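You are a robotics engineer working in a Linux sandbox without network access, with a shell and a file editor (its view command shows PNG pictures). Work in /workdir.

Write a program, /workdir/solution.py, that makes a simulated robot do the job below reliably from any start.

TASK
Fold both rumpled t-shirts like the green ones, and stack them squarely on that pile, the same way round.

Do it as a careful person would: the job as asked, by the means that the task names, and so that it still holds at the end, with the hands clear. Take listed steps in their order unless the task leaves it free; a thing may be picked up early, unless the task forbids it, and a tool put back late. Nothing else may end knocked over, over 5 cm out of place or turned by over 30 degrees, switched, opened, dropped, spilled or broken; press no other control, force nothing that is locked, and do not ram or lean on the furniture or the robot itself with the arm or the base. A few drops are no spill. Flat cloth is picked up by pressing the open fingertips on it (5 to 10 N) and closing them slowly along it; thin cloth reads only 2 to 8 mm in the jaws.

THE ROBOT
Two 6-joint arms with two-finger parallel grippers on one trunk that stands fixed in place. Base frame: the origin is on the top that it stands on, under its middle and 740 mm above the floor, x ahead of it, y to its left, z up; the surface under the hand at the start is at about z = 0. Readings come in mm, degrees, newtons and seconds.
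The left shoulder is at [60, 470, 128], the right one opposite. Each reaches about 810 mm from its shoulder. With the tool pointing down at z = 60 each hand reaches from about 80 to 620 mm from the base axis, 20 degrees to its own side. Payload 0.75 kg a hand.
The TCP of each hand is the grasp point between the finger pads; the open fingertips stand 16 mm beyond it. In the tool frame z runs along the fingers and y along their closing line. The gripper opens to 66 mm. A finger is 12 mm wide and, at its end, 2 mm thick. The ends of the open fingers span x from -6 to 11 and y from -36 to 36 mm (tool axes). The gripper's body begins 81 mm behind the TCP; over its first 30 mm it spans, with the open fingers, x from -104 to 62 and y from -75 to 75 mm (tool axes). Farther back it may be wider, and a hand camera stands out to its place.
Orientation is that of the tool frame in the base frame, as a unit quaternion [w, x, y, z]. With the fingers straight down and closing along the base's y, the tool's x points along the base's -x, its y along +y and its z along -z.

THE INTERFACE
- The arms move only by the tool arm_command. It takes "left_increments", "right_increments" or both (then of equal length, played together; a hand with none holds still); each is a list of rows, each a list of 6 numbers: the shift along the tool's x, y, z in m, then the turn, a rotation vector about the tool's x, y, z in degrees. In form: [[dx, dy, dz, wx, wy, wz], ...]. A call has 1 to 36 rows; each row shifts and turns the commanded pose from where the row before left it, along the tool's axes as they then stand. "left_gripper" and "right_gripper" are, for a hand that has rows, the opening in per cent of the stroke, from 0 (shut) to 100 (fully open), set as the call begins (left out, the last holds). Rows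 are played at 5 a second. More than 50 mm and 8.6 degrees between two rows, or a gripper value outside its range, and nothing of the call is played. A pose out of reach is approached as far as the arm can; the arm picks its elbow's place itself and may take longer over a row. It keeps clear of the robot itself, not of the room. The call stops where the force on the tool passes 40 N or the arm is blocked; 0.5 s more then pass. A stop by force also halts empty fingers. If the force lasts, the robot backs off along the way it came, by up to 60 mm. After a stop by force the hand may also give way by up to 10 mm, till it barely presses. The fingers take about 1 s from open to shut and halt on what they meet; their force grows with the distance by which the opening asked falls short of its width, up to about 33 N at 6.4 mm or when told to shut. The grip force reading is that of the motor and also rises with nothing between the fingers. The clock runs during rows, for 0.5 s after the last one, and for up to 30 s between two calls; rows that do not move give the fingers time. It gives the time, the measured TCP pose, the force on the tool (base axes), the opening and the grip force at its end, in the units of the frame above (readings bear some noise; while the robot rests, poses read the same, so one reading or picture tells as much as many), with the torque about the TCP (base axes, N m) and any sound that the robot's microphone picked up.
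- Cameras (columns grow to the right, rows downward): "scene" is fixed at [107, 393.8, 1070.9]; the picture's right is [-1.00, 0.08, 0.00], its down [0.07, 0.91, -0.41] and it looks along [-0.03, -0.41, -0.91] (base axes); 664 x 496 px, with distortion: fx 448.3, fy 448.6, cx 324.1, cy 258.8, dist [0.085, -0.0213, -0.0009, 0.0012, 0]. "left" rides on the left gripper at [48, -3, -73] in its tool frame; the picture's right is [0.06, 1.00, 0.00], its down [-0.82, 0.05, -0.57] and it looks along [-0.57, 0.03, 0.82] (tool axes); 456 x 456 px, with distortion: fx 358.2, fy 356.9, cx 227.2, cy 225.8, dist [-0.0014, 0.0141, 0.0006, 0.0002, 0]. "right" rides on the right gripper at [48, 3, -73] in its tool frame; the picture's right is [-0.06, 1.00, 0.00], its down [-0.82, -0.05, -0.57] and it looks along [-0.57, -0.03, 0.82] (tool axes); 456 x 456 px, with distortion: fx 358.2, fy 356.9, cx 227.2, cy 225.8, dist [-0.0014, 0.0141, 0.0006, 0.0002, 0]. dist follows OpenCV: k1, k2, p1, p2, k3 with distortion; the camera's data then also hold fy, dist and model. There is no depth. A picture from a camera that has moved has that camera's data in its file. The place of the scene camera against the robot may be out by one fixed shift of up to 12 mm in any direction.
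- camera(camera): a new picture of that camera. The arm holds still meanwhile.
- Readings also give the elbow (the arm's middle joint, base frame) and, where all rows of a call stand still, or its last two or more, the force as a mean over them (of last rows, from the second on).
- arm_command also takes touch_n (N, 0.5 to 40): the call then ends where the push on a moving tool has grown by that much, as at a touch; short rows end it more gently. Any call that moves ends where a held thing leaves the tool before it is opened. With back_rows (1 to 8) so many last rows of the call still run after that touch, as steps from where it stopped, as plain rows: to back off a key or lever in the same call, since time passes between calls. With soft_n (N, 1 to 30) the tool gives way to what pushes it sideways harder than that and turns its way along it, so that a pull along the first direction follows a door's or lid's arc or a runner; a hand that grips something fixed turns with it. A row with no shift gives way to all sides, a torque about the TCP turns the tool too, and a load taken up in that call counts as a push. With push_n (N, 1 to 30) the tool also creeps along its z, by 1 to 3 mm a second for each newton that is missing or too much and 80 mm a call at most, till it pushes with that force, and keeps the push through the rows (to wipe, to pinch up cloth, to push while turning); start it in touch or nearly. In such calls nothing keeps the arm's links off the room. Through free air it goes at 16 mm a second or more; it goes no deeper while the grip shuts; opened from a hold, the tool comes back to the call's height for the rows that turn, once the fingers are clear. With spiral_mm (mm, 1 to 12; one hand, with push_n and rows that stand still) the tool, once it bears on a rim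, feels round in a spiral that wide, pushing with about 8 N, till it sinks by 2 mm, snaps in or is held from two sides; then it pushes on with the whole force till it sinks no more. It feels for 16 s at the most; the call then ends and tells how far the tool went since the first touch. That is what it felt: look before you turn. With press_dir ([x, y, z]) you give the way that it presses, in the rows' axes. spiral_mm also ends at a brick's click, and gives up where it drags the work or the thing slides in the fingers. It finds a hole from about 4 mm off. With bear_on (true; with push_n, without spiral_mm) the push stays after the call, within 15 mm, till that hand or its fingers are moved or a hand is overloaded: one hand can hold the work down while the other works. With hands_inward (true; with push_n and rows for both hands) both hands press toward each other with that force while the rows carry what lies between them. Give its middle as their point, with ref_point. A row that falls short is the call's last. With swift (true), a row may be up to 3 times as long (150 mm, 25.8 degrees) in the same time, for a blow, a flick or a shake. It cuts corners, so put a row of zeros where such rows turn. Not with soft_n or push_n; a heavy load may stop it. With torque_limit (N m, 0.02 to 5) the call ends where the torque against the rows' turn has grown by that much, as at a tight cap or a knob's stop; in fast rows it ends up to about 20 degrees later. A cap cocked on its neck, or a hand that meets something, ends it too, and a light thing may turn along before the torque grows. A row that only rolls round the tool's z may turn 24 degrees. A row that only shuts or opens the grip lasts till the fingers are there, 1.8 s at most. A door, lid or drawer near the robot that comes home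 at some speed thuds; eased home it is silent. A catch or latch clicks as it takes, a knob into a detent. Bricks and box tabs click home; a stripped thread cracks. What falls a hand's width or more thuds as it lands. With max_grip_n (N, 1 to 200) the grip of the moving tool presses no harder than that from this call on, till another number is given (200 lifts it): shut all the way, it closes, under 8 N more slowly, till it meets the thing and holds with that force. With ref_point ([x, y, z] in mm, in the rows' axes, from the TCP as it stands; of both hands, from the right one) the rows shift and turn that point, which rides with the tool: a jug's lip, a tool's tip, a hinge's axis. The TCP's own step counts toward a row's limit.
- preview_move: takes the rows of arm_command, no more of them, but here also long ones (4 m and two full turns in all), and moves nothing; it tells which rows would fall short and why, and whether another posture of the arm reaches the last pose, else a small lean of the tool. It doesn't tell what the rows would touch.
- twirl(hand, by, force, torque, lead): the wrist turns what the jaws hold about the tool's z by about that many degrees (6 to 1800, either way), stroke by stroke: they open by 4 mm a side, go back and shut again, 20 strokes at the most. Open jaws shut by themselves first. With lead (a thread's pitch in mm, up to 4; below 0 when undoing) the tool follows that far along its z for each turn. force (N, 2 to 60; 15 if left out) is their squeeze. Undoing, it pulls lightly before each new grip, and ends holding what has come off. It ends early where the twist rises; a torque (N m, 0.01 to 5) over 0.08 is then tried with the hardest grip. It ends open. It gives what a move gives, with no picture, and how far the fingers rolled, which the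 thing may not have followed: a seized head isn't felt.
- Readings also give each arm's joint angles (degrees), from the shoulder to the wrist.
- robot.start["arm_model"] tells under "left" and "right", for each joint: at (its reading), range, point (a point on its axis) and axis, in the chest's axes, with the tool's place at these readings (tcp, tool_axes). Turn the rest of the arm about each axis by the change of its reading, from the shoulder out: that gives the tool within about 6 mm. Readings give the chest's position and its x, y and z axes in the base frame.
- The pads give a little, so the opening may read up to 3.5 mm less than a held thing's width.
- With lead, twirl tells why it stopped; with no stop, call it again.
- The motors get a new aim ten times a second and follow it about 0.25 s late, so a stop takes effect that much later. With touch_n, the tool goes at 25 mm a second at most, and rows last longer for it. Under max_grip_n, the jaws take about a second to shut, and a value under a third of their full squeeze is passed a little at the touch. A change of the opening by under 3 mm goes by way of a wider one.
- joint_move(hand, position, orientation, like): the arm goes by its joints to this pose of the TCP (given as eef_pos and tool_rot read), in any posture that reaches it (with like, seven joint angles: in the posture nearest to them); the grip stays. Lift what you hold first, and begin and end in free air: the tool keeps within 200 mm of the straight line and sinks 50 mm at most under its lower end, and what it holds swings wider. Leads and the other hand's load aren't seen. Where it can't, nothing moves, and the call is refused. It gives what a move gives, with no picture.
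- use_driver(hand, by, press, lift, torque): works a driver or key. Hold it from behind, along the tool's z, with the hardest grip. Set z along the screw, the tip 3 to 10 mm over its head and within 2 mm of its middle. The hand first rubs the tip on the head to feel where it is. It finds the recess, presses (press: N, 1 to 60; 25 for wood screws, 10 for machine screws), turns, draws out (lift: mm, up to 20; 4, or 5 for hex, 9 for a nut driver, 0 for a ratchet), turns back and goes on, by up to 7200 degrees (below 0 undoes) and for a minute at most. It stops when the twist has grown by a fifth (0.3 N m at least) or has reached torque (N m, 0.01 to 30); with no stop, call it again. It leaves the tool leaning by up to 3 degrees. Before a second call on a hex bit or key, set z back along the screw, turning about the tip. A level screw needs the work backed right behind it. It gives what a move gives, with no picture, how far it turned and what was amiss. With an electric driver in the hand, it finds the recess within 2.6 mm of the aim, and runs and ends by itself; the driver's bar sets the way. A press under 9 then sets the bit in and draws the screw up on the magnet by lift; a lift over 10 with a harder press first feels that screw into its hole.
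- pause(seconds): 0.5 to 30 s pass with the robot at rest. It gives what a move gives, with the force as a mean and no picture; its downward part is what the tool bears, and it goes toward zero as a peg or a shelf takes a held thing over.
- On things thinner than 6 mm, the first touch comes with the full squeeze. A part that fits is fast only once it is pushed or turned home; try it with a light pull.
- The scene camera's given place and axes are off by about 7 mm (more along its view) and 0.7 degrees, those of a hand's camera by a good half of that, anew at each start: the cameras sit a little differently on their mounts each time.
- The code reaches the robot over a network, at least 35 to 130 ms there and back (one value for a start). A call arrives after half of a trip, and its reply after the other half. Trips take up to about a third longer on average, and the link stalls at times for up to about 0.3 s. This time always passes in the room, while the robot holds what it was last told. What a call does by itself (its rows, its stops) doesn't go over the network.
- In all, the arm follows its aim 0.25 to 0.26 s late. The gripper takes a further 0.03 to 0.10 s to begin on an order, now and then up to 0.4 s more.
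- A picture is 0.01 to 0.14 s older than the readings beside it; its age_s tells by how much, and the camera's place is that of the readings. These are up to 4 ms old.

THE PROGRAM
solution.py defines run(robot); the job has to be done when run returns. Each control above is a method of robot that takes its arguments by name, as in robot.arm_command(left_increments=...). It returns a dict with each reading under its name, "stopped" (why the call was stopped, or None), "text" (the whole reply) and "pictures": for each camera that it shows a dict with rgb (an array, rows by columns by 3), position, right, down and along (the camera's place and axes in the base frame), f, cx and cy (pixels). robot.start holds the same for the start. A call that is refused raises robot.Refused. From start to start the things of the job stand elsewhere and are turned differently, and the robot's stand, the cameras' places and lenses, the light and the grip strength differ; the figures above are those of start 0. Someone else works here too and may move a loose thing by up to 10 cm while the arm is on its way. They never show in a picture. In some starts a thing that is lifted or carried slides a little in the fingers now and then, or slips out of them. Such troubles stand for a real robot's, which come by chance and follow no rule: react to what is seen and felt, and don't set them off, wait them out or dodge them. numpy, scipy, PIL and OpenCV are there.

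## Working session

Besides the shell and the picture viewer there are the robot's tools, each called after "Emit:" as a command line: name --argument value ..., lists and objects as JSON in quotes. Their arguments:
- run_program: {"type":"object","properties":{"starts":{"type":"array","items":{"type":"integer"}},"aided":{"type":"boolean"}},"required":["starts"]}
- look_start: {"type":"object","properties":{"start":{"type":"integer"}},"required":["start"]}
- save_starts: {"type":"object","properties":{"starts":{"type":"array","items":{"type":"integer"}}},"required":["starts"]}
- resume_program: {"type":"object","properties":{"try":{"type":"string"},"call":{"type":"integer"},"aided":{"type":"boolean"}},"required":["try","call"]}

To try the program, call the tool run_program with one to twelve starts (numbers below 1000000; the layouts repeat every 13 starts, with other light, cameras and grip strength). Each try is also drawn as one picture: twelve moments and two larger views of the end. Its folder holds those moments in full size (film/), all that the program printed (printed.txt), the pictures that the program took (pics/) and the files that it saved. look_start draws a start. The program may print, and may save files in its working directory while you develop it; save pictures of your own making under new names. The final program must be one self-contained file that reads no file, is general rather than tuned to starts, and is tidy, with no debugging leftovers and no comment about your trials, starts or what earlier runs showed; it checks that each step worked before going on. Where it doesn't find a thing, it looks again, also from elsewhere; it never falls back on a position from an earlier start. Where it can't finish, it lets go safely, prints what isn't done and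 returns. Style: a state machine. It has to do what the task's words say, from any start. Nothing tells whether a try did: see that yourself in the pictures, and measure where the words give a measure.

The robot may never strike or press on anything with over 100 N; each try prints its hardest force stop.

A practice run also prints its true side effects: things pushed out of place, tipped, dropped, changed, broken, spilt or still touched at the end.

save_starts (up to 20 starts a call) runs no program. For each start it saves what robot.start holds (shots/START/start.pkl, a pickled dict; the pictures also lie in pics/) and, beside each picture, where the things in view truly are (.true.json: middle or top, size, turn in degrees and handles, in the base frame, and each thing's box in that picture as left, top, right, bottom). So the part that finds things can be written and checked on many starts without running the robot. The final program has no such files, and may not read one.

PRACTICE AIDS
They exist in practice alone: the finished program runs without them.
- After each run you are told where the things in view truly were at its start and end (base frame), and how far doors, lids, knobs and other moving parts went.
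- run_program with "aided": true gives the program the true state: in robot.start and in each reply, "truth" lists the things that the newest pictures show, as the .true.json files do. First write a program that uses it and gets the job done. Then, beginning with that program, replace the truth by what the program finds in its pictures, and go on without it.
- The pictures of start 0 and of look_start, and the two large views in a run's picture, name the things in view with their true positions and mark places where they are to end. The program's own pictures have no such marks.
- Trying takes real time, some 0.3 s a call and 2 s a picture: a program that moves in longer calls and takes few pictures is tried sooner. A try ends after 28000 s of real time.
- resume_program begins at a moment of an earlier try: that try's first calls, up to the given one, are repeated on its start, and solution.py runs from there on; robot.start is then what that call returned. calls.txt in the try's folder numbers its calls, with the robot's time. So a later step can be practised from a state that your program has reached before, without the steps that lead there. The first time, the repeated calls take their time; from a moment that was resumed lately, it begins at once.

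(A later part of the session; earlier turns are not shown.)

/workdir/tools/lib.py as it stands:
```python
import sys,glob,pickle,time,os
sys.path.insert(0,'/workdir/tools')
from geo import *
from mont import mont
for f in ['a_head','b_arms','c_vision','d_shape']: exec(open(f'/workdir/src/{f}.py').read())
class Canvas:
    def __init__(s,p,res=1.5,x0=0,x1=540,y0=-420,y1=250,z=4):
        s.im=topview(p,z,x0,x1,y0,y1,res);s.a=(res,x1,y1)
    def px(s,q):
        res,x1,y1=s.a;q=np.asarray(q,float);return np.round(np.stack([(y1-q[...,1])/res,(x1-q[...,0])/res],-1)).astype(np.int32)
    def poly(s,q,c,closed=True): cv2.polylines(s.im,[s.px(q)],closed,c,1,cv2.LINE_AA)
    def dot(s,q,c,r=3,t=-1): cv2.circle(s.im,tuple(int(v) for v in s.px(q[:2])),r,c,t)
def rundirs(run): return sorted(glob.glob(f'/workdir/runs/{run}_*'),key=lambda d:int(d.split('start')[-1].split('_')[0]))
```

```bash
cd /workdir; cat tools/ba.py; python3 tools/ba.py 020 '[60,61,67,68]'; grep -n -A42 'STATE stack' runs/020_start68/log.txt | head -70 | cut -c1-220
```

```text
# ba.py RUN [only]: packet on table, held on the pile, released (scene camera, rectified)
exec(open('/workdir/tools/lib.py').read())
import re
run=sys.argv[1];only=eval(sys.argv[2]) if len(sys.argv)>2 else None;ims=[];lab=[]
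for d in rundirs(run):
    st=int(d.split('start')[-1].split('_')[0])
    if only and st not in only: continue
    cur=None;pics=[];pend=None;nst=0
    for l in open(d+'/log.txt'):
        if 'STATE' in l:
            cur=l.split()[-1]
            if cur=='stack': pics=[]
            if cur=='check_stack': pend=pics
            if cur=='next_shirt': nst+=1
            if cur=='stack': z=30+27*max(nst,1)
        m=re.search(r'packet \[(\S+), (\S+)\]',l)
        if m: c=float(m.group(1)),float(m.group(2))
        m=re.search(r'#(\d+) pic scene',l)
        if m:
            n=int(m.group(1))
            if cur=='stack': pics.append(n)
            elif pend:
                for k,cc,zz in ((pend[0],c,15),(pend[-1],(350,294),z),(n,(350,294),z)):
                    p=pickle.load(open(f'{d}/rec/{k:03d}_scene.pkl','rb'))['pictures']['scene']
                    ims.append(Canvas(p,res=0.9,x0=cc[0]-140,x1=cc[0]+140,y0=cc[1]-140,y1=cc[1]+140,z=zz).im[:310,:310]);lab.append(f'    s{st} #{k}')
                pend=None
mont(ims,'/workdir/pics/m1.png',6,1,lab)
427:[ 2003] STATE stack
428-[ 2007]    #173 t=255.7 l n=12 p=[376.8, 469.0, 212.2] F=[-2.9, -0.2, -1.7] o=66.0 ff=0.0 swift=True 
429-[ 2007]    #173 t=255.7 r n=12 p=[383.6, -474.2, 202.2] F=[4.2, 0.6, 0.1] o=66.0 ff=0.2 swift=True 
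430-[ 2007]    resync left [5.1, 0.9, 3.8, -0.2, -0.3, -0.1]
431-[ 2007]    resync right [-1.8, 4.1, 13.8, 0.5, -0.8, -0.0]
432-[ 2008]    #174 pic scene
433-[ 2008] look 31856.0 0.0
434-[ 2008] packet [269.5, -87.7] -162.05 [185.6, 174.4] 4.59 0.98 None
435-[ 2008] bites {'left': np.float64(40.81388245082202), 'right': np.float64(46.0)}
436-[ 2008] pinch {'left': [217.0, -30.0, 22.0, 18.0, 12.0, 0.0], 'right': [265.0, -176.0, 22.0, 18.0, 6.0, 9.0]} 25.3
437-[ 2013]    #175 t=259.3 l n=12 p=[223.3, -28.6, 63.8] F=[1.7, -0.6, 1.4] o=52.8 ff=0.0 swift=True left_gripper=80 right_gripper=88 
438-[ 2013]    #175 t=259.3 r n=12 p=[267.7, -178.4, 68.5] F=[-0.5, 1.1, 1.4] o=58.0 ff=0.1 swift=True left_gripper=80 right_gripper=88 
439-[ 2015]    #176 pic scene
440-[ 2016]    #177 pic left
441-[ 2016] match left [222.5, -32.2] guess [5.2, 1.1] got [7.2, 5.1] 0.99
442-[ 2017]    #178 pic right
443-[ 2017] match right [265.1, -176.4] guess [9.7, -8.6] got [13.7, -0.6] 0.99
444-[ 2025]    #179 t=261.0 l n=3 p=[220.7, -21.2, 30.4] F=[0.7, -0.1, 1.3] o=52.8 ff=0.0  
445-[ 2025]    #179 t=261.0 r n=3 p=[272.5, -168.7, 30.7] F=[0.3, 0.0, 1.2] o=58.0 ff=0.0  
446-[ 2058]    #180 t=263.0 l n=7 p=[220.8, -22.8, 23.2] F=[-1.8, 5.9, 10.1] o=53.6 ff=2.1 push_n=5 
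447-[ 2058]    #180 t=263.0 r n=7 p=[273.4, -168.8, 21.8] F=[-1.5, -4.5, 16.2] o=58.4 ff=0.8 push_n=5 
448-[ 2058] contact left miss [-1.3, 0.4] z 2.16 F 10.1
449-[ 2058] contact right miss [-1.3, -1.2] z 0.72 F 16.2
450-[ 2061]    #181 pic left
451-[ 2063]    #182 pic right
452-[ 2105]    #183 t=265.1 l n=7 p=[225.5, -42.1, 22.0] F=[0.1, -2.2, 9.5] o=5.2 ff=27.6 left_gripper=0 right_gripper=0 
453-[ 2105]    #183 t=265.1 r n=7 p=[268.8, -150.1, 21.1] F=[-0.3, -1.1, 6.1] o=6.4 ff=28.2 left_gripper=0 right_gripper=0 
454-[ 2105] pinched left miss [1.2, -2.5] 7.11 5.2
455-[ 2105] pinched right miss [-4.6, 4.9] 6.1 6.4
456-[ 2108]    #184 pic left
457-[ 2110]    #185 pic right
458-[ 2174]    #186 t=267.7 l n=9 p=[297.5, -12.8, 243.4] F=[-2.8, 4.6, -1.6] o=4.8 ff=28.1  
459-[ 2174]    #186 t=267.7 r n=9 p=[335.3, -127.2, 245.7] F=[-2.9, -2.8, -1.6] o=6.0 ff=28.0  
460-[ 2257]    #187 t=270.8 l n=12 p=[362.5, 340.1, 252.7] F=[2.4, 0.1, 0.5] o=4.8 ff=28.3  
461-[ 2257]    #187 t=270.8 r n=12 p=[360.7, 223.2, 232.9] F=[-1.6, -1.9, 0.4] o=6.0 ff=28.3  
462-[ 2257]    traced {'left': [1, 3, -4, -1, -1, 0], 'right': [3, -1, 5, -1, -58, 0]}
463-[ 2260]    #188 pic scene
464-[ 2286]    #189 t=272.3 l n=4 p=[411.1, 341.2, 224.7] F=[-3.5, -1.3, -1.6] o=4.8 ff=27.9  
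465-[ 2286]    #189 t=272.3 r n=4 p=[414.1, 220.8, 208.4] F=[-3.2, -6.7, -0.8] o=6.0 ff=27.7  
466-[ 2286]    traced {'left': [5, 1, -2, 0, 0, 0], 'right': [0, 0, 3, 1, -62, 0]}
467-[ 2307]    #190 t=273.5 l n=3 p=[403.2, 342.8, 163.7] F=[2.7, -1.6, 1.0] o=4.8 ff=28.0  
468-[ 2307]    #190 t=273.5 r n=3 p=[402.4, 222.5, 163.0] F=[-0.5, 0.9, 1.1] o=6.0 ff=28.2  
469-[ 2307]    traced {'left': [-4, -1, 0, 0, 0, 0], 'right': [-5, -1, -9, 0, -55, 0]}
--
932:[ 4308] STATE stack
933-[ 4311]    #374 t=536.9 l n=12 p=[376.5, 468.6, 210.5] F=[-2.5, 0.2, -1.1] o=66.0 ff=0.0 swift=True 
934-[ 4311]    #374 t=536.9 r n=12 p=[386.9, -471.4, 207.1] F=[3.4, 0.2, 1.2] o=66.0 ff=0.0 swift=True 
935-[ 4311]    resync left [5.5, 1.3, 5.5, -0.3, -0.1, -0.0]
936-[ 4311]    resync right [-5.1, 1.4, 8.9, 0.2, -0.6, 0.2]
937-[ 4313]    #375 pic scene
938-[ 4313] look 30736.0 0.0
939-[ 4313] packet [272.5, -75.3] -160.97 [182.9, 170.0] 6.22 0.98 does not show its front in the middle
940-[ 4313] STATE unfurl
941-[ 4314] pinch {'right': [376.0, -129.0, 22.0, -18.0, 0.0, 0.0]} 300.27
942-[ 4317]    #376 t=540.3 r n=9 p=[375.9, -123.1, 72.1] F=[0.1, 0.2, 1.5] o=44.0 ff=0.0 swift=True right_gripper=67 
943-[ 4318]    #377 pic scene
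944-[ 4319]    #378 pic right
945-[ 4319] match right [374.2, -122.5] guess [8.4, -7.5] got [12.4, -9.5] 0.99
946-[ 4322]    #379 t=541.9 r n=3 p=[383.5, -134.2, 30.2] F=[0.2, -0.1, 2.0] o=44.0 ff=0.0  
947-[ 4336]    #380 t=543.5 r n=5 p=[384.2, -130.8, 18.5] F=[0.3, -0.4, 6.6] o=44.0 ff=0.0 push_n=6 
948-[ 4336] contact right miss [-2.1, -1.0] z 2.49 F 6.6
949-[ 4348]    #381 t=544.9 r n=4 p=[383.7, -128.3, 18.4] F=[0.3, 2.3, 9.7] o=4.0 ff=28.2 right_gripper=0 
950-[ 4348] pinched right miss [-13.5, -22.1] 2.39 4.0
951-[ 4374]    #382 t=548.1 l n=13 p=[382.3, 469.9, 211.3] F=[-2.0, 0.7, -2.0] o=66.0 ff=0.1 swift=True 
952-[ 4374]    #382 t=548.1 r n=13 p=[188.0, 94.2, 488.4] F=[-0.9, -3.4, -3.7] o=3.6 ff=28.4 swift=True 
953-[ 4404]    #383 t=551.8 r n=15 p=[334.5, -280.5, 136.1] F=[0.6, -0.1, 0.6] o=3.2 ff=28.5  
954-[ 4406]    #384 pic scene
955-[ 4406] pinch {'left': [190.0, -97.0, 22.0, -35.0, 7.0, 7.0]} 79.66
956-[ 4441]    #385 t=555.7 l n=13 p=[195.4, -91.5, 44.9] F=[0.6, -1.9, 1.3] o=44.0 ff=0.1 swift=True left_gripper=67 
957-[ 4443]    #386 pic scene
```

View /workdir/pics/m1.png

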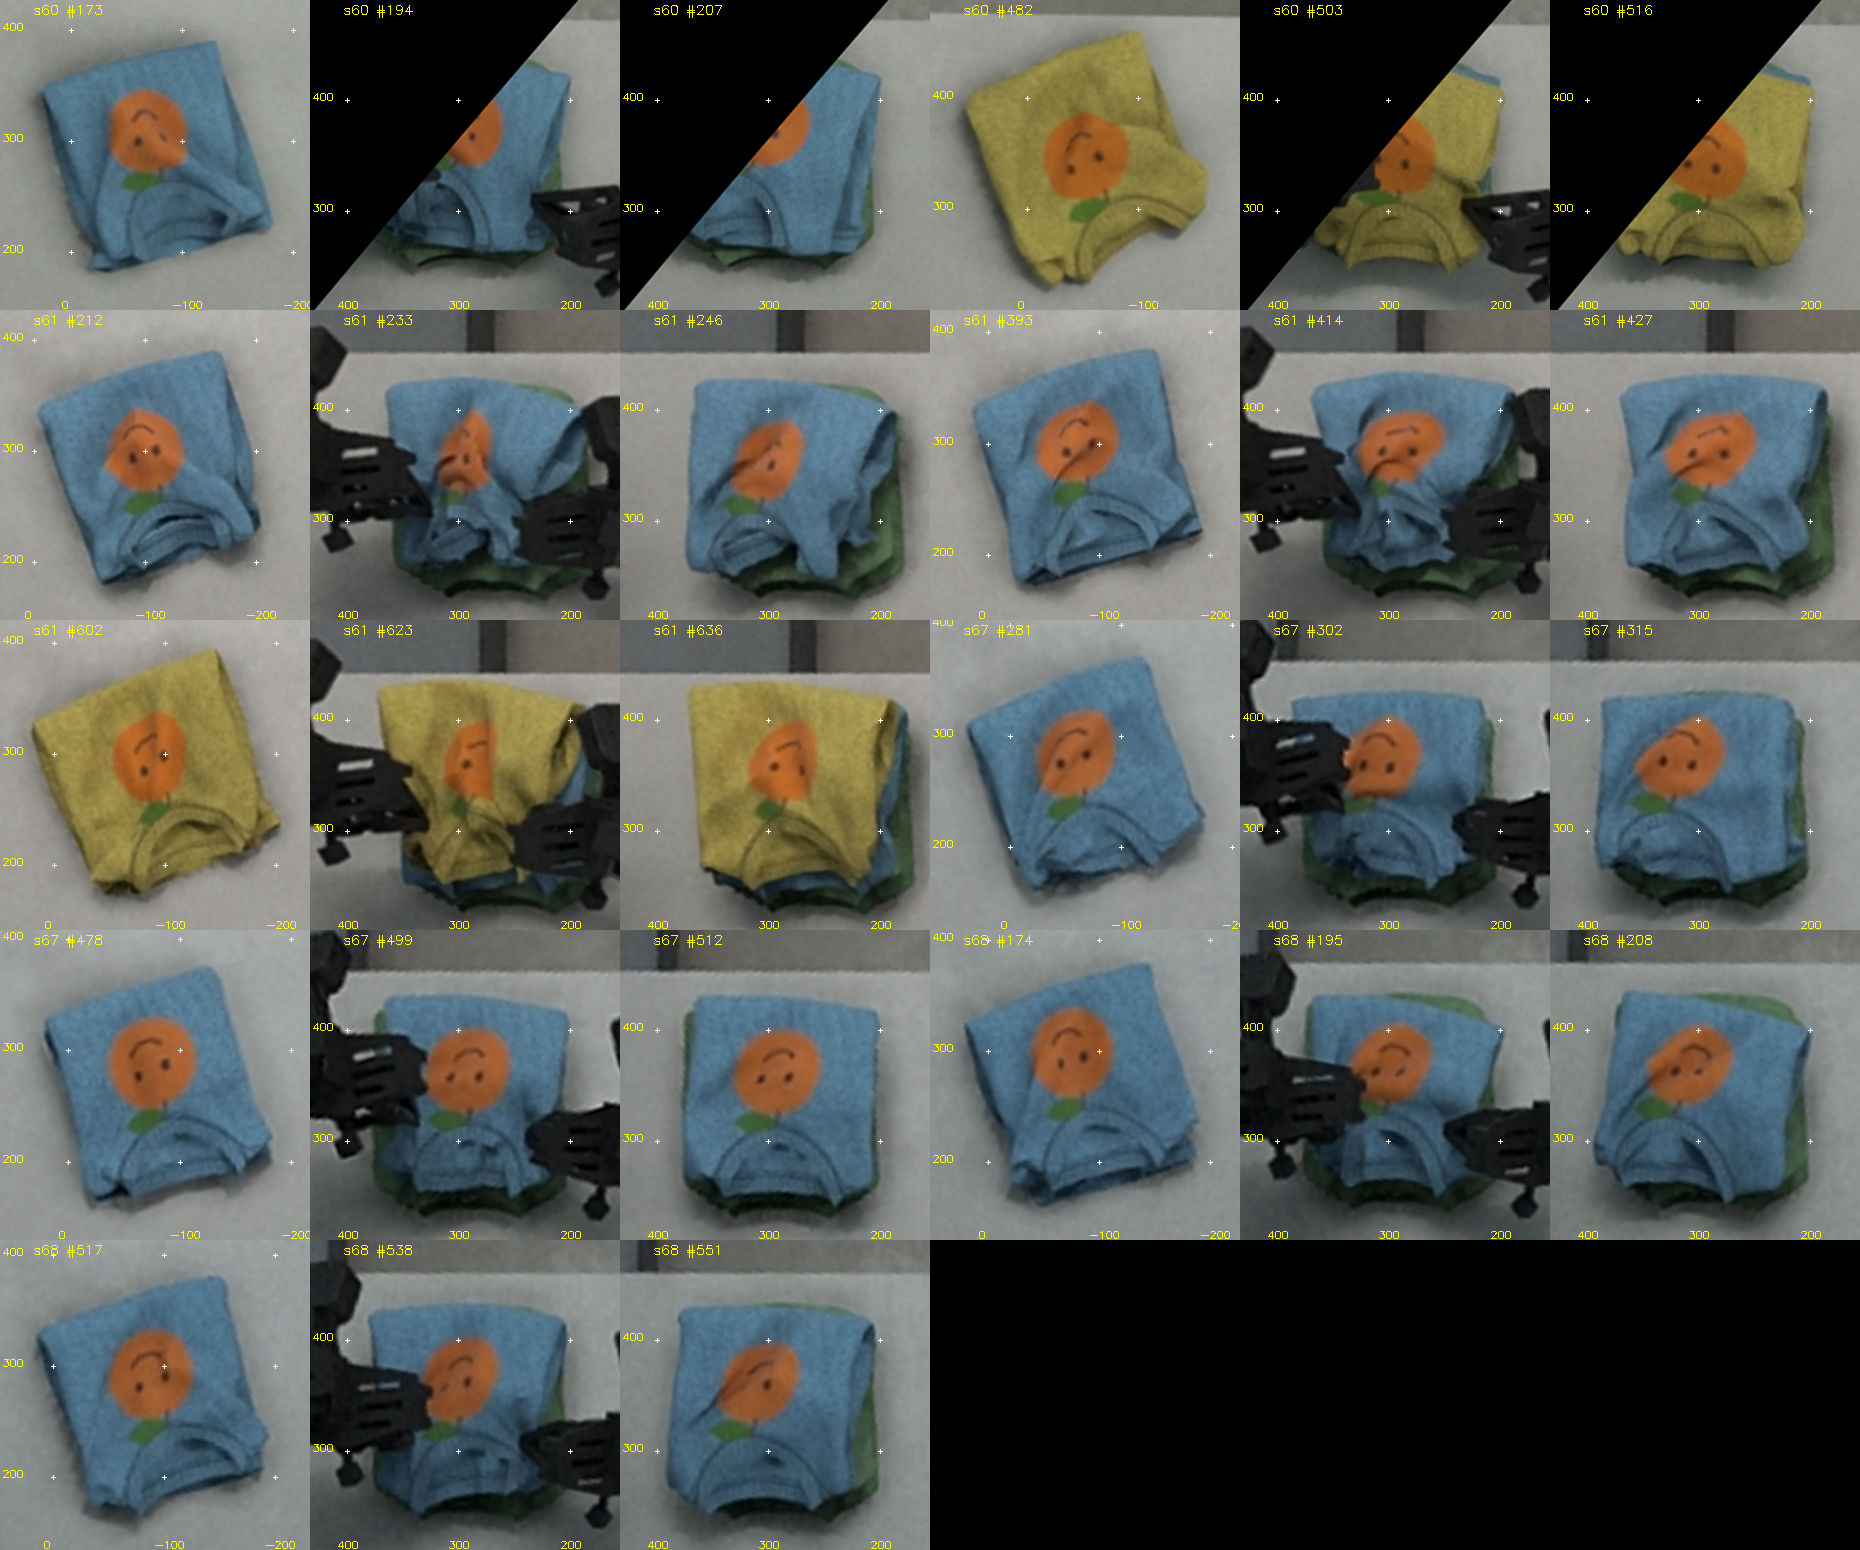

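```bash
cd /workdir; cat tools/stages.py; python3 tools/stages.py 020 '[60,61]'; grep -n -A45 'STATE fold_in_half' runs/020_start61/log.txt | head -50 | cut -c1-200
```

```text
# stages.py RUN [only] [res]: open, one side, strip, swung strip, towed, packet
exec(open('/workdir/tools/lib.py').read())
import re
run=sys.argv[1];only=eval(sys.argv[2]) if len(sys.argv)>2 else None;ims=[];lab=[]
for d in rundirs(run):
    st=int(d.split('start')[-1].split('_')[0])
    if only and st not in only: continue
    hist=[]
    for l in open(d+'/log.txt'):
        if 'STATE' in l: hist.append((l.split()[-1],[]))
        m=re.search(r'#(\d+) pic scene',l)
        if m: hist[-1][1].append(int(m.group(1)))
        m=re.search(r'packet \[(\S+), (\S+)\]',l)
        if m and re.search(os.environ.get('PAT','.'),l):
            fs=[h for h in hist if h[0]=='fold_side'][-2:];sw=[h for h in hist if h[0]=='swing_strip'][-1];fh=[h for h in hist if h[0]=='fold_in_half'][-1]
            for k,cc in ((fs[0][1][0],(230,0)),(fs[1][1][0],(230,0)),(sw[1][0],(230,0)),(fh[1][0],(250,-110)),(hist[-1][1][0],(250,-110))):
                p=pickle.load(open(f'{d}/rec/{k:03d}_scene.pkl','rb'))['pictures']['scene']
                ims.append(Canvas(p,res=1.25,x0=cc[0]-240,x1=cc[0]+240,y0=cc[1]-240,y1=cc[1]+240,z=6).im[:384,:384]);lab.append(f'    s{st} #{k}')
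mont(ims,'/workdir/pics/m1.png',5,1,lab)
468:[ 2266] STATE fold_in_half
469-[ 2274]    #186 t=289.1 l n=16 p=[385.2, 468.5, 212.1] F=[3.3, 0.1, 0.9] o=65.5 ff=0.1 swift=True 
470-[ 2274]    #186 t=289.1 r n=16 p=[382.3, -468.0, 220.3] F=[1.3, 0.4, -2.4] o=65.8 ff=0.1 swift=True 
471-[ 2274]    resync left [-3.3, 1.4, 3.9, 0.1, -0.1, -0.2]
472-[ 2274]    resync right [-0.4, -1.9, -4.3, 0.2, 0.0, 0.5]
473-[ 2275]    #187 pic scene
474-[ 2275] look 62636.0 0.0
475-[ 2275] strip [228.2, -115.8] 15.59 [375.8, 167.6] 12.0 0.98 [[83.7, 84.0, 85.8, 84.4, 80.1], [-81.7, -87.8, -86.5, -81.8, -82.5]]
476-[ 2276] pinch {'left': [389.0, -10.0, 22.0, -74.0, 27.0, -13.0], 'right': [425.0, -123.0, 22.0, 106.0, 11.0, 28.0]} 23.78
477-[ 2282]    #188 t=293.0 l n=13 p=[389.7, -3.5, 46.4] F=[0.2, 0.1, 2.6] o=41.5 ff=0.1 swift=True left_gripper=64 right_gripper=64 
478-[ 2282]    #188 t=293.0 r n=13 p=[432.2, -130.6, 52.5] F=[-0.1, 0.7, 0.9] o=41.8 ff=0.0 swift=True left_gripper=64 right_gripper=64 
479-[ 2283]    #189 pic scene
480-[ 2288]    #190 pic left
481-[ 2288] match left [390.8, -9.6] guess [7.6, -0.3] got [13.6, 1.7] 0.97
482-[ 2289]    #191 pic right
483-[ 2289] match right [430.1, -125.0] guess [10.2, 6.2] got [14.2, 8.2] 0.98
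484-[ 2298]    #192 t=294.7 l n=2 p=[394.4, -1.5, 31.0] F=[0.3, -0.1, 2.3] o=41.5 ff=0.0  
485-[ 2298]    #192 t=294.7 r n=2 p=[430.9, -126.9, 27.9] F=[-2.8, -1.2, 2.1] o=41.9 ff=0.4  
486-[ 2317]    #193 t=296.5 l n=6 p=[396.2, -4.4, 26.4] F=[-2.2, 4.8, 6.0] o=41.6 ff=0.6 push_n=5 
487-[ 2317]    #193 t=296.5 r n=6 p=[432.3, -125.1, 26.9] F=[-2.8, -2.4, 6.6] o=42.1 ff=0.8 push_n=5 
488-[ 2317] contact left miss [-2.2, 2.9] z 10.5 F 6.0
489-[ 2317] contact right miss [-0.6, -1.9] z 11.03 F 6.6
490-[ 2344]    #194 t=298.5 l n=7 p=[387.3, -10.5, 27.0] F=[4.3, -2.4, 9.7] o=2.9 ff=32.7 left_gripper=0 right_gripper=0 
491-[ 2344]    #194 t=298.5 r n=7 p=[419.6, -128.6, 27.0] F=[5.0, 2.7, 9.0] o=3.8 ff=10.3 left_gripper=0 right_gripper=0 
492-[ 2344] pinched left miss [-13.6, 3.6] 12.3 2.9
493-[ 2344] pinched right miss [-8.1, -4.3] 12.3 3.8
494-[ 2370]    #195 t=300.5 l n=7 p=[493.2, 21.8, 132.6] F=[-3.7, 4.6, -0.3] o=2.9 ff=32.5  
495-[ 2370]    #195 t=300.5 r n=7 p=[525.8, -95.9, 133.6] F=[-5.6, -3.7, -0.7] o=3.3 ff=9.5  
496-[ 2372]    #196 pic scene
497-[ 2372] drawn 167.01
498-[ 2372] half -187.63 198.9 19.71 drawn 167.01 [72.2, -88.5] {'left': [155.0, 61.0], 'right': [155.0, -63.0]}
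499-[ 2389]    #197 t=302.0 l n=3 p=[399.9, -15.5, 154.4] F=[4.5, -6.2, 1.2] o=2.8 ff=33.2  
500-[ 2389]    #197 t=302.0 r n=3 p=[440.9, -126.8, 159.1] F=[4.5, 1.7, 0.0] o=3.3 ff=8.8  
501-[ 2389]    traced {'left': [2, 7, 12, 0, 1, 0], 'right': [-4, -1, 7, 0, 0, 0]}
502-[ 2410]    #198 t=303.4 l n=4 p=[293.6, -39.0, 133.8] F=[1.3, -6.0, -0.2] o=2.8 ff=33.0  
503-[ 2410]    #198 t=303.4 r n=4 p=[327.8, -161.1, 135.8] F=[3.4, 1.9, -0.1] o=3.3 ff=10.0  
504-[ 2410]    traced {'left': [-4, -1, 0, 0, 0, 0], 'right': [-1, -1, -2, 0, 0, 0]}
505-[ 2434]    #199 t=304.6 l n=3 p=[224.8, -55.9, 80.2] F=[0.0, -0.8, 1.8] o=2.8 ff=33.3  
506-[ 2434]    #199 t=304.6 r n=3 p=[262.2, -183.0, 67.3] F=[2.6, 3.3, -0.4] o=3.4 ff=9.3  
507-[ 2434]    traced {'left': [1, -2, -14, 0, -2, 0], 'right': [1, 2, -1, 0, 0, 0]}
508-[ 2450]    #200 t=305.4 l n=1 p=[226.4, -56.5, 46.8] F=[-0.9, -1.9, 2.0] o=2.8 ff=33.4  
509-[ 2450]    #200 t=305.4 r n=1 p=[263.0, -181.5, 51.2] F=[-0.9, 0.8, 1.9] o=3.4 ff=9.8  
510-[ 2450]    traced {'left': [0, -1, 0, 0, 0, 0], 'right': [1, 0, -4, 0, 1, 0]}
511-[ 2534]    #201 t=311.0 l n=1 p=[226.8, -55.3, 43.8] F=[0.1, 0.4, 0.9] o=21.8 ff=0.1 left_gripper=33 right_gripper=33 
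512-[ 2534]    #201 t=311.0 r n=1 p=[264.1, -181.5, 50.0] F=[-0.7, 0.6, 0.9] o=22.4 ff=0.1 left_gripper=33 right_gripper=33 
513-[ 2545]    #202 t=311.8 l n=1 p=[208.4, -60.3, 43.5] F=[-0.3, -0.3, 0.8] o=21.9 ff=0.1  
--
912:[ 4510] STATE fold_in_half
913-[ 4515]    #367 t=546.4 l n=16 p=[383.7, 474.4, 214.3] F=[4.2, -0.3, 1.2] o=65.3 ff=0.1 swift=True 
914-[ 4515]    #367 t=546.4 r n=16 p=[376.7, -471.4, 221.2] F=[0.4, 0.2, -1.9] o=65.5 ff=0.0 swift=True 
```

View /workdir/pics/m1.png

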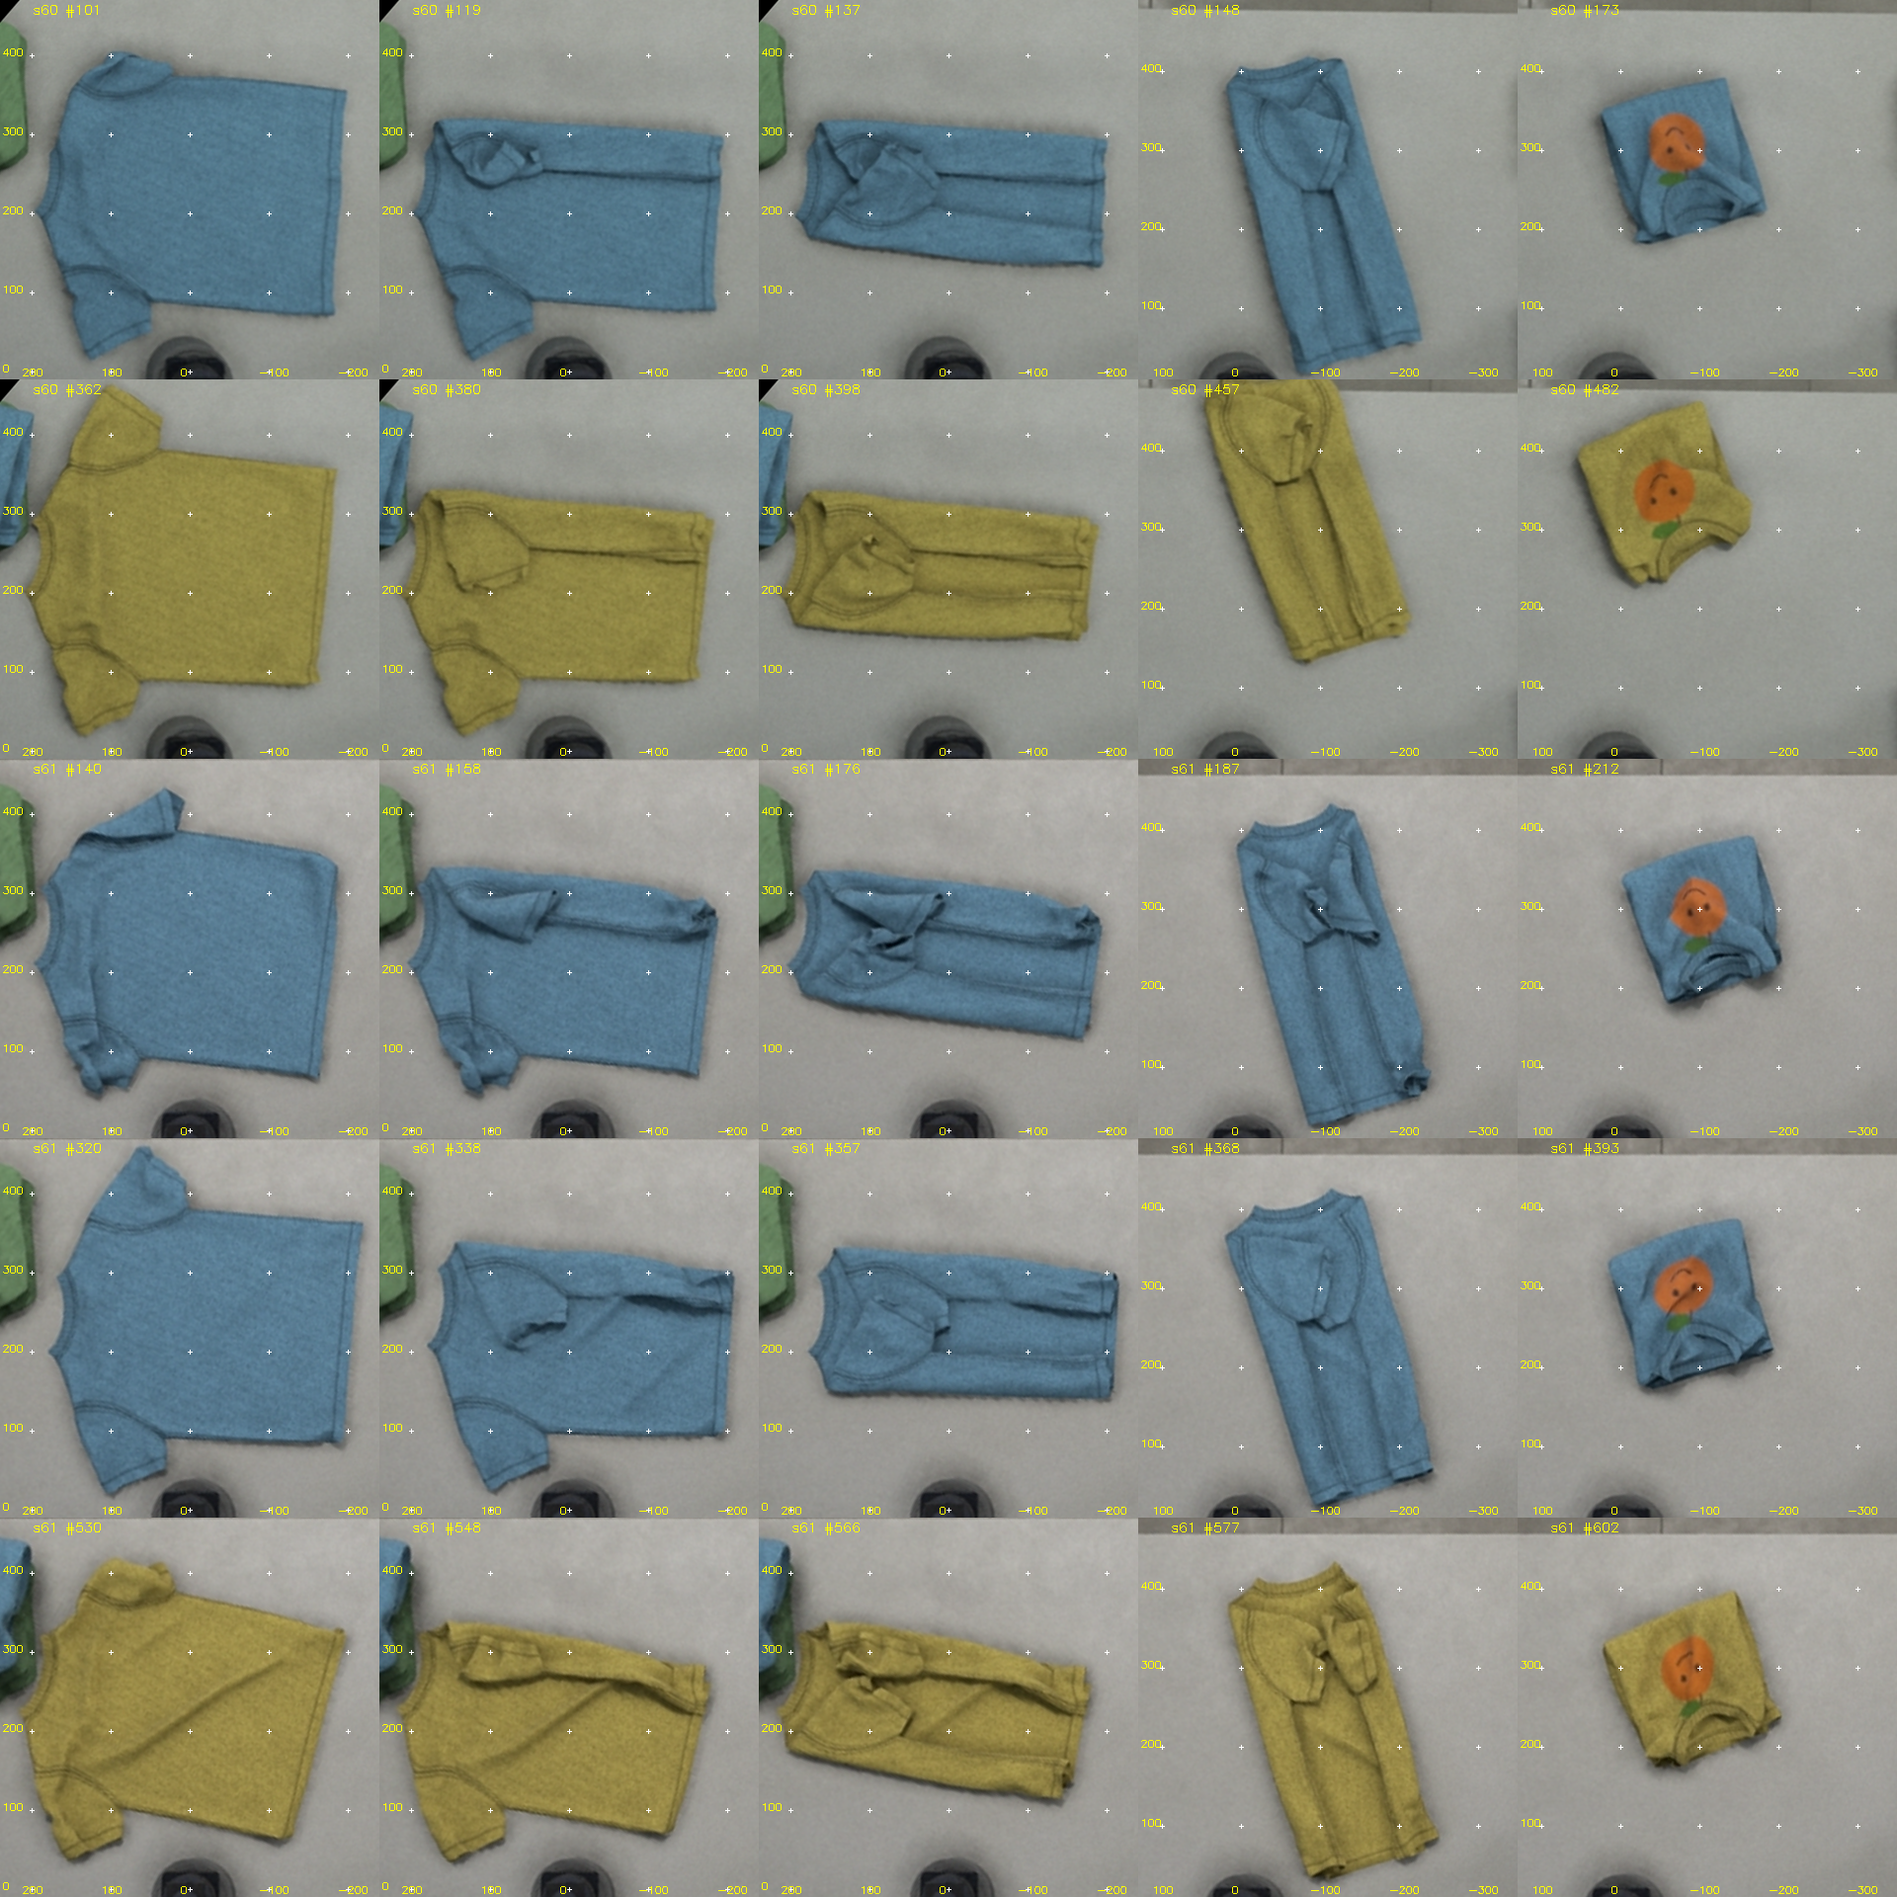

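```bash
cd /workdir; for s in 61 62 63 65 67 68 70 71; do echo s$s; grep -A3 'push_n=4' runs/020_start$s/log.txt | grep -E 'contact|pinched' | cut -c1-110 | head -8; done; grep -h '] pile \[' runs/020_start*/log.txt | cut -c1-120; grep -n -A42 'STATE stack' runs/020_start68/log.txt | sed -n 44,45p >/dev/null; sed -n 470,505p runs/020_start68/log.txt | cut -c1-170
```

```text
s61
[ 3190] contact left miss [0.1, 1.6] z 54.5 F 3.1
[ 3220] pinched left miss [17.2, 1.3] 52.2 2.8
s62
[ 3494] contact left miss [-0.6, -0.3] z 53.99 F 2.8
[ 3512] pinched left miss [15.9, -0.4] 50.8 3.4
s63
[ 2849] contact left miss [-0.4, 0.2] z 52.6 F 2.9
[ 2878] pinched left miss [15.8, -0.1] 50.4 3.1
s65
[ 4382] contact left miss [-1.4, -1.1] z 52.59 F 3.7
s67
[ 3989] contact left miss [-0.4, 1.0] z 53.7 F 2.7
[ 4008] pinched left miss [16.4, -0.7] 50.9 2.9
s68
[ 2629] contact left miss [-0.8, -0.6] z 53.49 F 3.1
[ 2650] pinched left miss [16.0, -1.3] 50.5 2.4
s70
s71
[ 5861] contact left miss [-0.6, -0.7] z 75.2 F 1.3
[ 5890] pinched left miss [16.7, -0.8] 73.0 0.0
[ 5993] contact left miss [-0.1, -0.6] z 76.0 F 2.0
[ 6019] pinched left miss [17.1, -0.4] 73.3 0.0
[ 6137] contact left miss [-0.4, -0.7] z 75.2 F 1.5
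[ 6175] pinched left miss [17.0, -1.0] 72.1 0.0
[ 6302] contact left miss [-1.2, -1.2] z 75.7 F 0.8
[ 6322] pinched left miss [16.0, -1.4] 73.2 1.2
[   35] pile [360.0, 294.2] 179.4 [187.2, 170.4] top 34.98 off [-9.1, -0.7] near [376.5, 296.0] map [368.5, 297.7] [-16.
[   30] pile [349.6, 287.5] 179.75 [188.1, 173.2] top 37.56 off [3.3, 10.8] near [367.1, 291.2] map [358.3, 289.1] [-17.
[   31] pile [353.0, 302.7] 178.06 [188.2, 171.9] top 36.47 off [-3.7, -7.6] near [370.4, 303.3] map [383.8, 293.8] [-17
[   28] pile [349.6, 297.9] 179.04 [187.2, 172.4] top 35.66 off [4.2, 1.3] near [367.7, 300.2] map [371.2, 309.1] [-18.0
[   34] pile [347.6, 312.6] -177.3 [185.6, 167.6] top 36.67 off [7.2, -21.5] near [366.3, 313.1] map [376.1, 291.0] [-18
[   33] pile [348.0, 289.8] -177.19 [187.8, 172.5] top 37.87 off [1.7, 8.1] near [365.4, 294.4] map [359.6, 304.3] [-17.
[   34] pile [349.6, 305.5] 178.8 [186.7, 171.1] top 35.76 off [4.6, -5.9] near [367.6, 306.1] map [365.3, 278.6] [-18.0
[   29] pile [355.4, 297.4] 177.86 [189.2, 171.8] top 35.56 off [-7.9, 1.2] near [372.1, 298.7] map [362.3, 302.0] [-16.
[   27] pile [348.7, 295.8] 178.72 [187.2, 172.6] top 36.27 off [8.0, 4.7] near [367.0, 298.3] map [366.3, 300.5] [-18.2
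[   31] pile [352.2, 292.1] 177.41 [187.8, 172.7] top 36.07 off [-4.4, 13.4] near [369.1, 294.8] map [358.5, 297.5] [-16
[   33] pile [356.9, 307.2] 178.75 [186.6, 167.7] top 36.96 off [-10.4, -20.6] near [372.8, 306.3] map [361.1, 293.0] [-
[   29] pile [353.5, 291.7] -176.59 [188.5, 172.7] top 35.96 off [-1.8, 1.0] near [370.2, 295.5] map [376.1, 288.6] [-16
[ 2329]    #191 t=274.7 l n=3 p=[358.9, 343.6, 129.9] F=[3.6, -0.4, 0.4] o=4.8 ff=28.3  
[ 2329]    #191 t=274.7 r n=3 p=[359.6, 222.7, 104.8] F=[3.3, 7.0, -0.6] o=6.0 ff=28.0  
[ 2329]    traced {'left': [-2, -1, 1, 0, 0, 0], 'right': [-2, 1, 19, 0, -44, 0]}
[ 2346]    #192 t=275.7 l n=2 p=[324.9, 343.5, 100.3] F=[3.0, 0.1, 0.7] o=4.8 ff=28.1  
[ 2346]    #192 t=275.7 r n=2 p=[324.3, 224.4, 84.4] F=[1.4, 7.5, -2.1] o=6.0 ff=28.1  
[ 2346]    traced {'left': [0, 0, -2, 0, 0, 0], 'right': [1, 1, 8, 0, -38, 0]}
[ 2364]    #193 t=276.6 l n=1 p=[318.0, 343.6, 83.3] F=[1.1, -0.3, 1.9] o=4.8 ff=28.2  
[ 2364]    #193 t=276.6 r n=1 p=[319.7, 223.3, 81.7] F=[0.6, 1.1, -1.2] o=6.0 ff=27.7  
[ 2364]    traced {'left': [0, 0, -5, 0, -1, 0], 'right': [0, 2, -8, 0, -36, 0]}
[ 2385]    #194 t=277.4 l n=1 p=[317.9, 343.0, 72.1] F=[0.7, 0.0, 4.1] o=4.8 ff=28.2  
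[ 2385]    #194 t=277.4 r n=1 p=[320.4, 225.1, 82.5] F=[-1.6, -2.8, 0.4] o=6.0 ff=28.3  
[ 2385]    traced {'left': [0, 1, 0, 0, 0, 0], 'right': [-1, 0, -16, 0, -37, 0]}
[ 2388]    #195 pic scene
[ 2416]    #196 t=278.8 r n=1 p=[320.1, 225.0, 81.3] F=[-2.5, -5.1, -0.3] o=26.0 ff=0.1 right_gripper=39 
[ 2436]    #197 t=279.8 r n=2 p=[315.4, 202.3, 77.8] F=[3.4, 6.8, -1.6] o=26.0 ff=0.0  
[ 2436]    traced {'right': [5, -1, 15, 0, 1, 0]}
[ 2455]    #198 t=280.8 r n=2 p=[320.3, 176.9, 101.7] F=[2.0, 6.4, -1.8] o=26.0 ff=0.1  
[ 2455]    traced {'right': [-1, 0, -3, 0, 0, 0]}
[ 2473]    #199 t=281.7 r n=2 p=[318.8, 168.7, 172.9] F=[0.5, 0.1, -1.6] o=26.0 ff=0.0  
[ 2498]    #200 t=283.1 l n=1 p=[316.2, 343.6, 70.6] F=[-1.7, -0.8, 1.2] o=25.6 ff=0.0 left_gripper=39 
[ 2511]    #201 t=283.8 l n=1 p=[319.1, 362.5, 74.3] F=[2.0, -0.9, -0.9] o=26.0 ff=0.3  
[ 2511]    traced {'left': [-1, 2, 1, 0, 0, 0]}
[ 2524]    #202 t=284.6 l n=1 p=[318.4, 386.0, 76.9] F=[3.6, -0.4, -0.6] o=26.0 ff=0.6  
[ 2524]    traced {'left': [0, 0, 1, 0, 0, 0]}
[ 2538]    #203 t=285.6 l n=2 p=[312.3, 395.0, 148.4] F=[-0.9, 0.4, -1.5] o=25.6 ff=0.1  
[ 2538] STATE check_stack
[ 2546]    #204 t=288.4 r n=11 p=[386.3, -466.2, 210.7] F=[2.7, 0.5, 0.7] o=26.0 ff=0.1 swift=True 
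[ 2546]    resync right [-4.4, -3.9, 5.3, -0.2, -0.2, -0.1]
[ 2549]    #205 t=290.8 l n=6 p=[304.3, 294.9, 312.9] F=[-3.5, 2.0, -3.1] o=65.6 ff=0.1 swift=True left_gripper=100 
[ 2550]    #206 pic left
[ 2550] stacked [3.8, 0.2] -9.62 [167.8, 176.4] 12.32 0.98 [[-5.4, 11.3], [0.4, 7.6]] does not lie squarely on the pile
[ 2550] STATE assess
[ 2552]    #207 t=292.7 l n=5 p=[384.7, 464.8, 219.1] F=[4.2, 0.4, 1.9] o=65.6 ff=0.1 swift=True 
[ 2552]    resync left [-2.4, 5.2, -3.1, -0.5, 1.1, 0.5]
[ 2554]    #208 pic scene
[ 2554] look 30588.0 0.2
```

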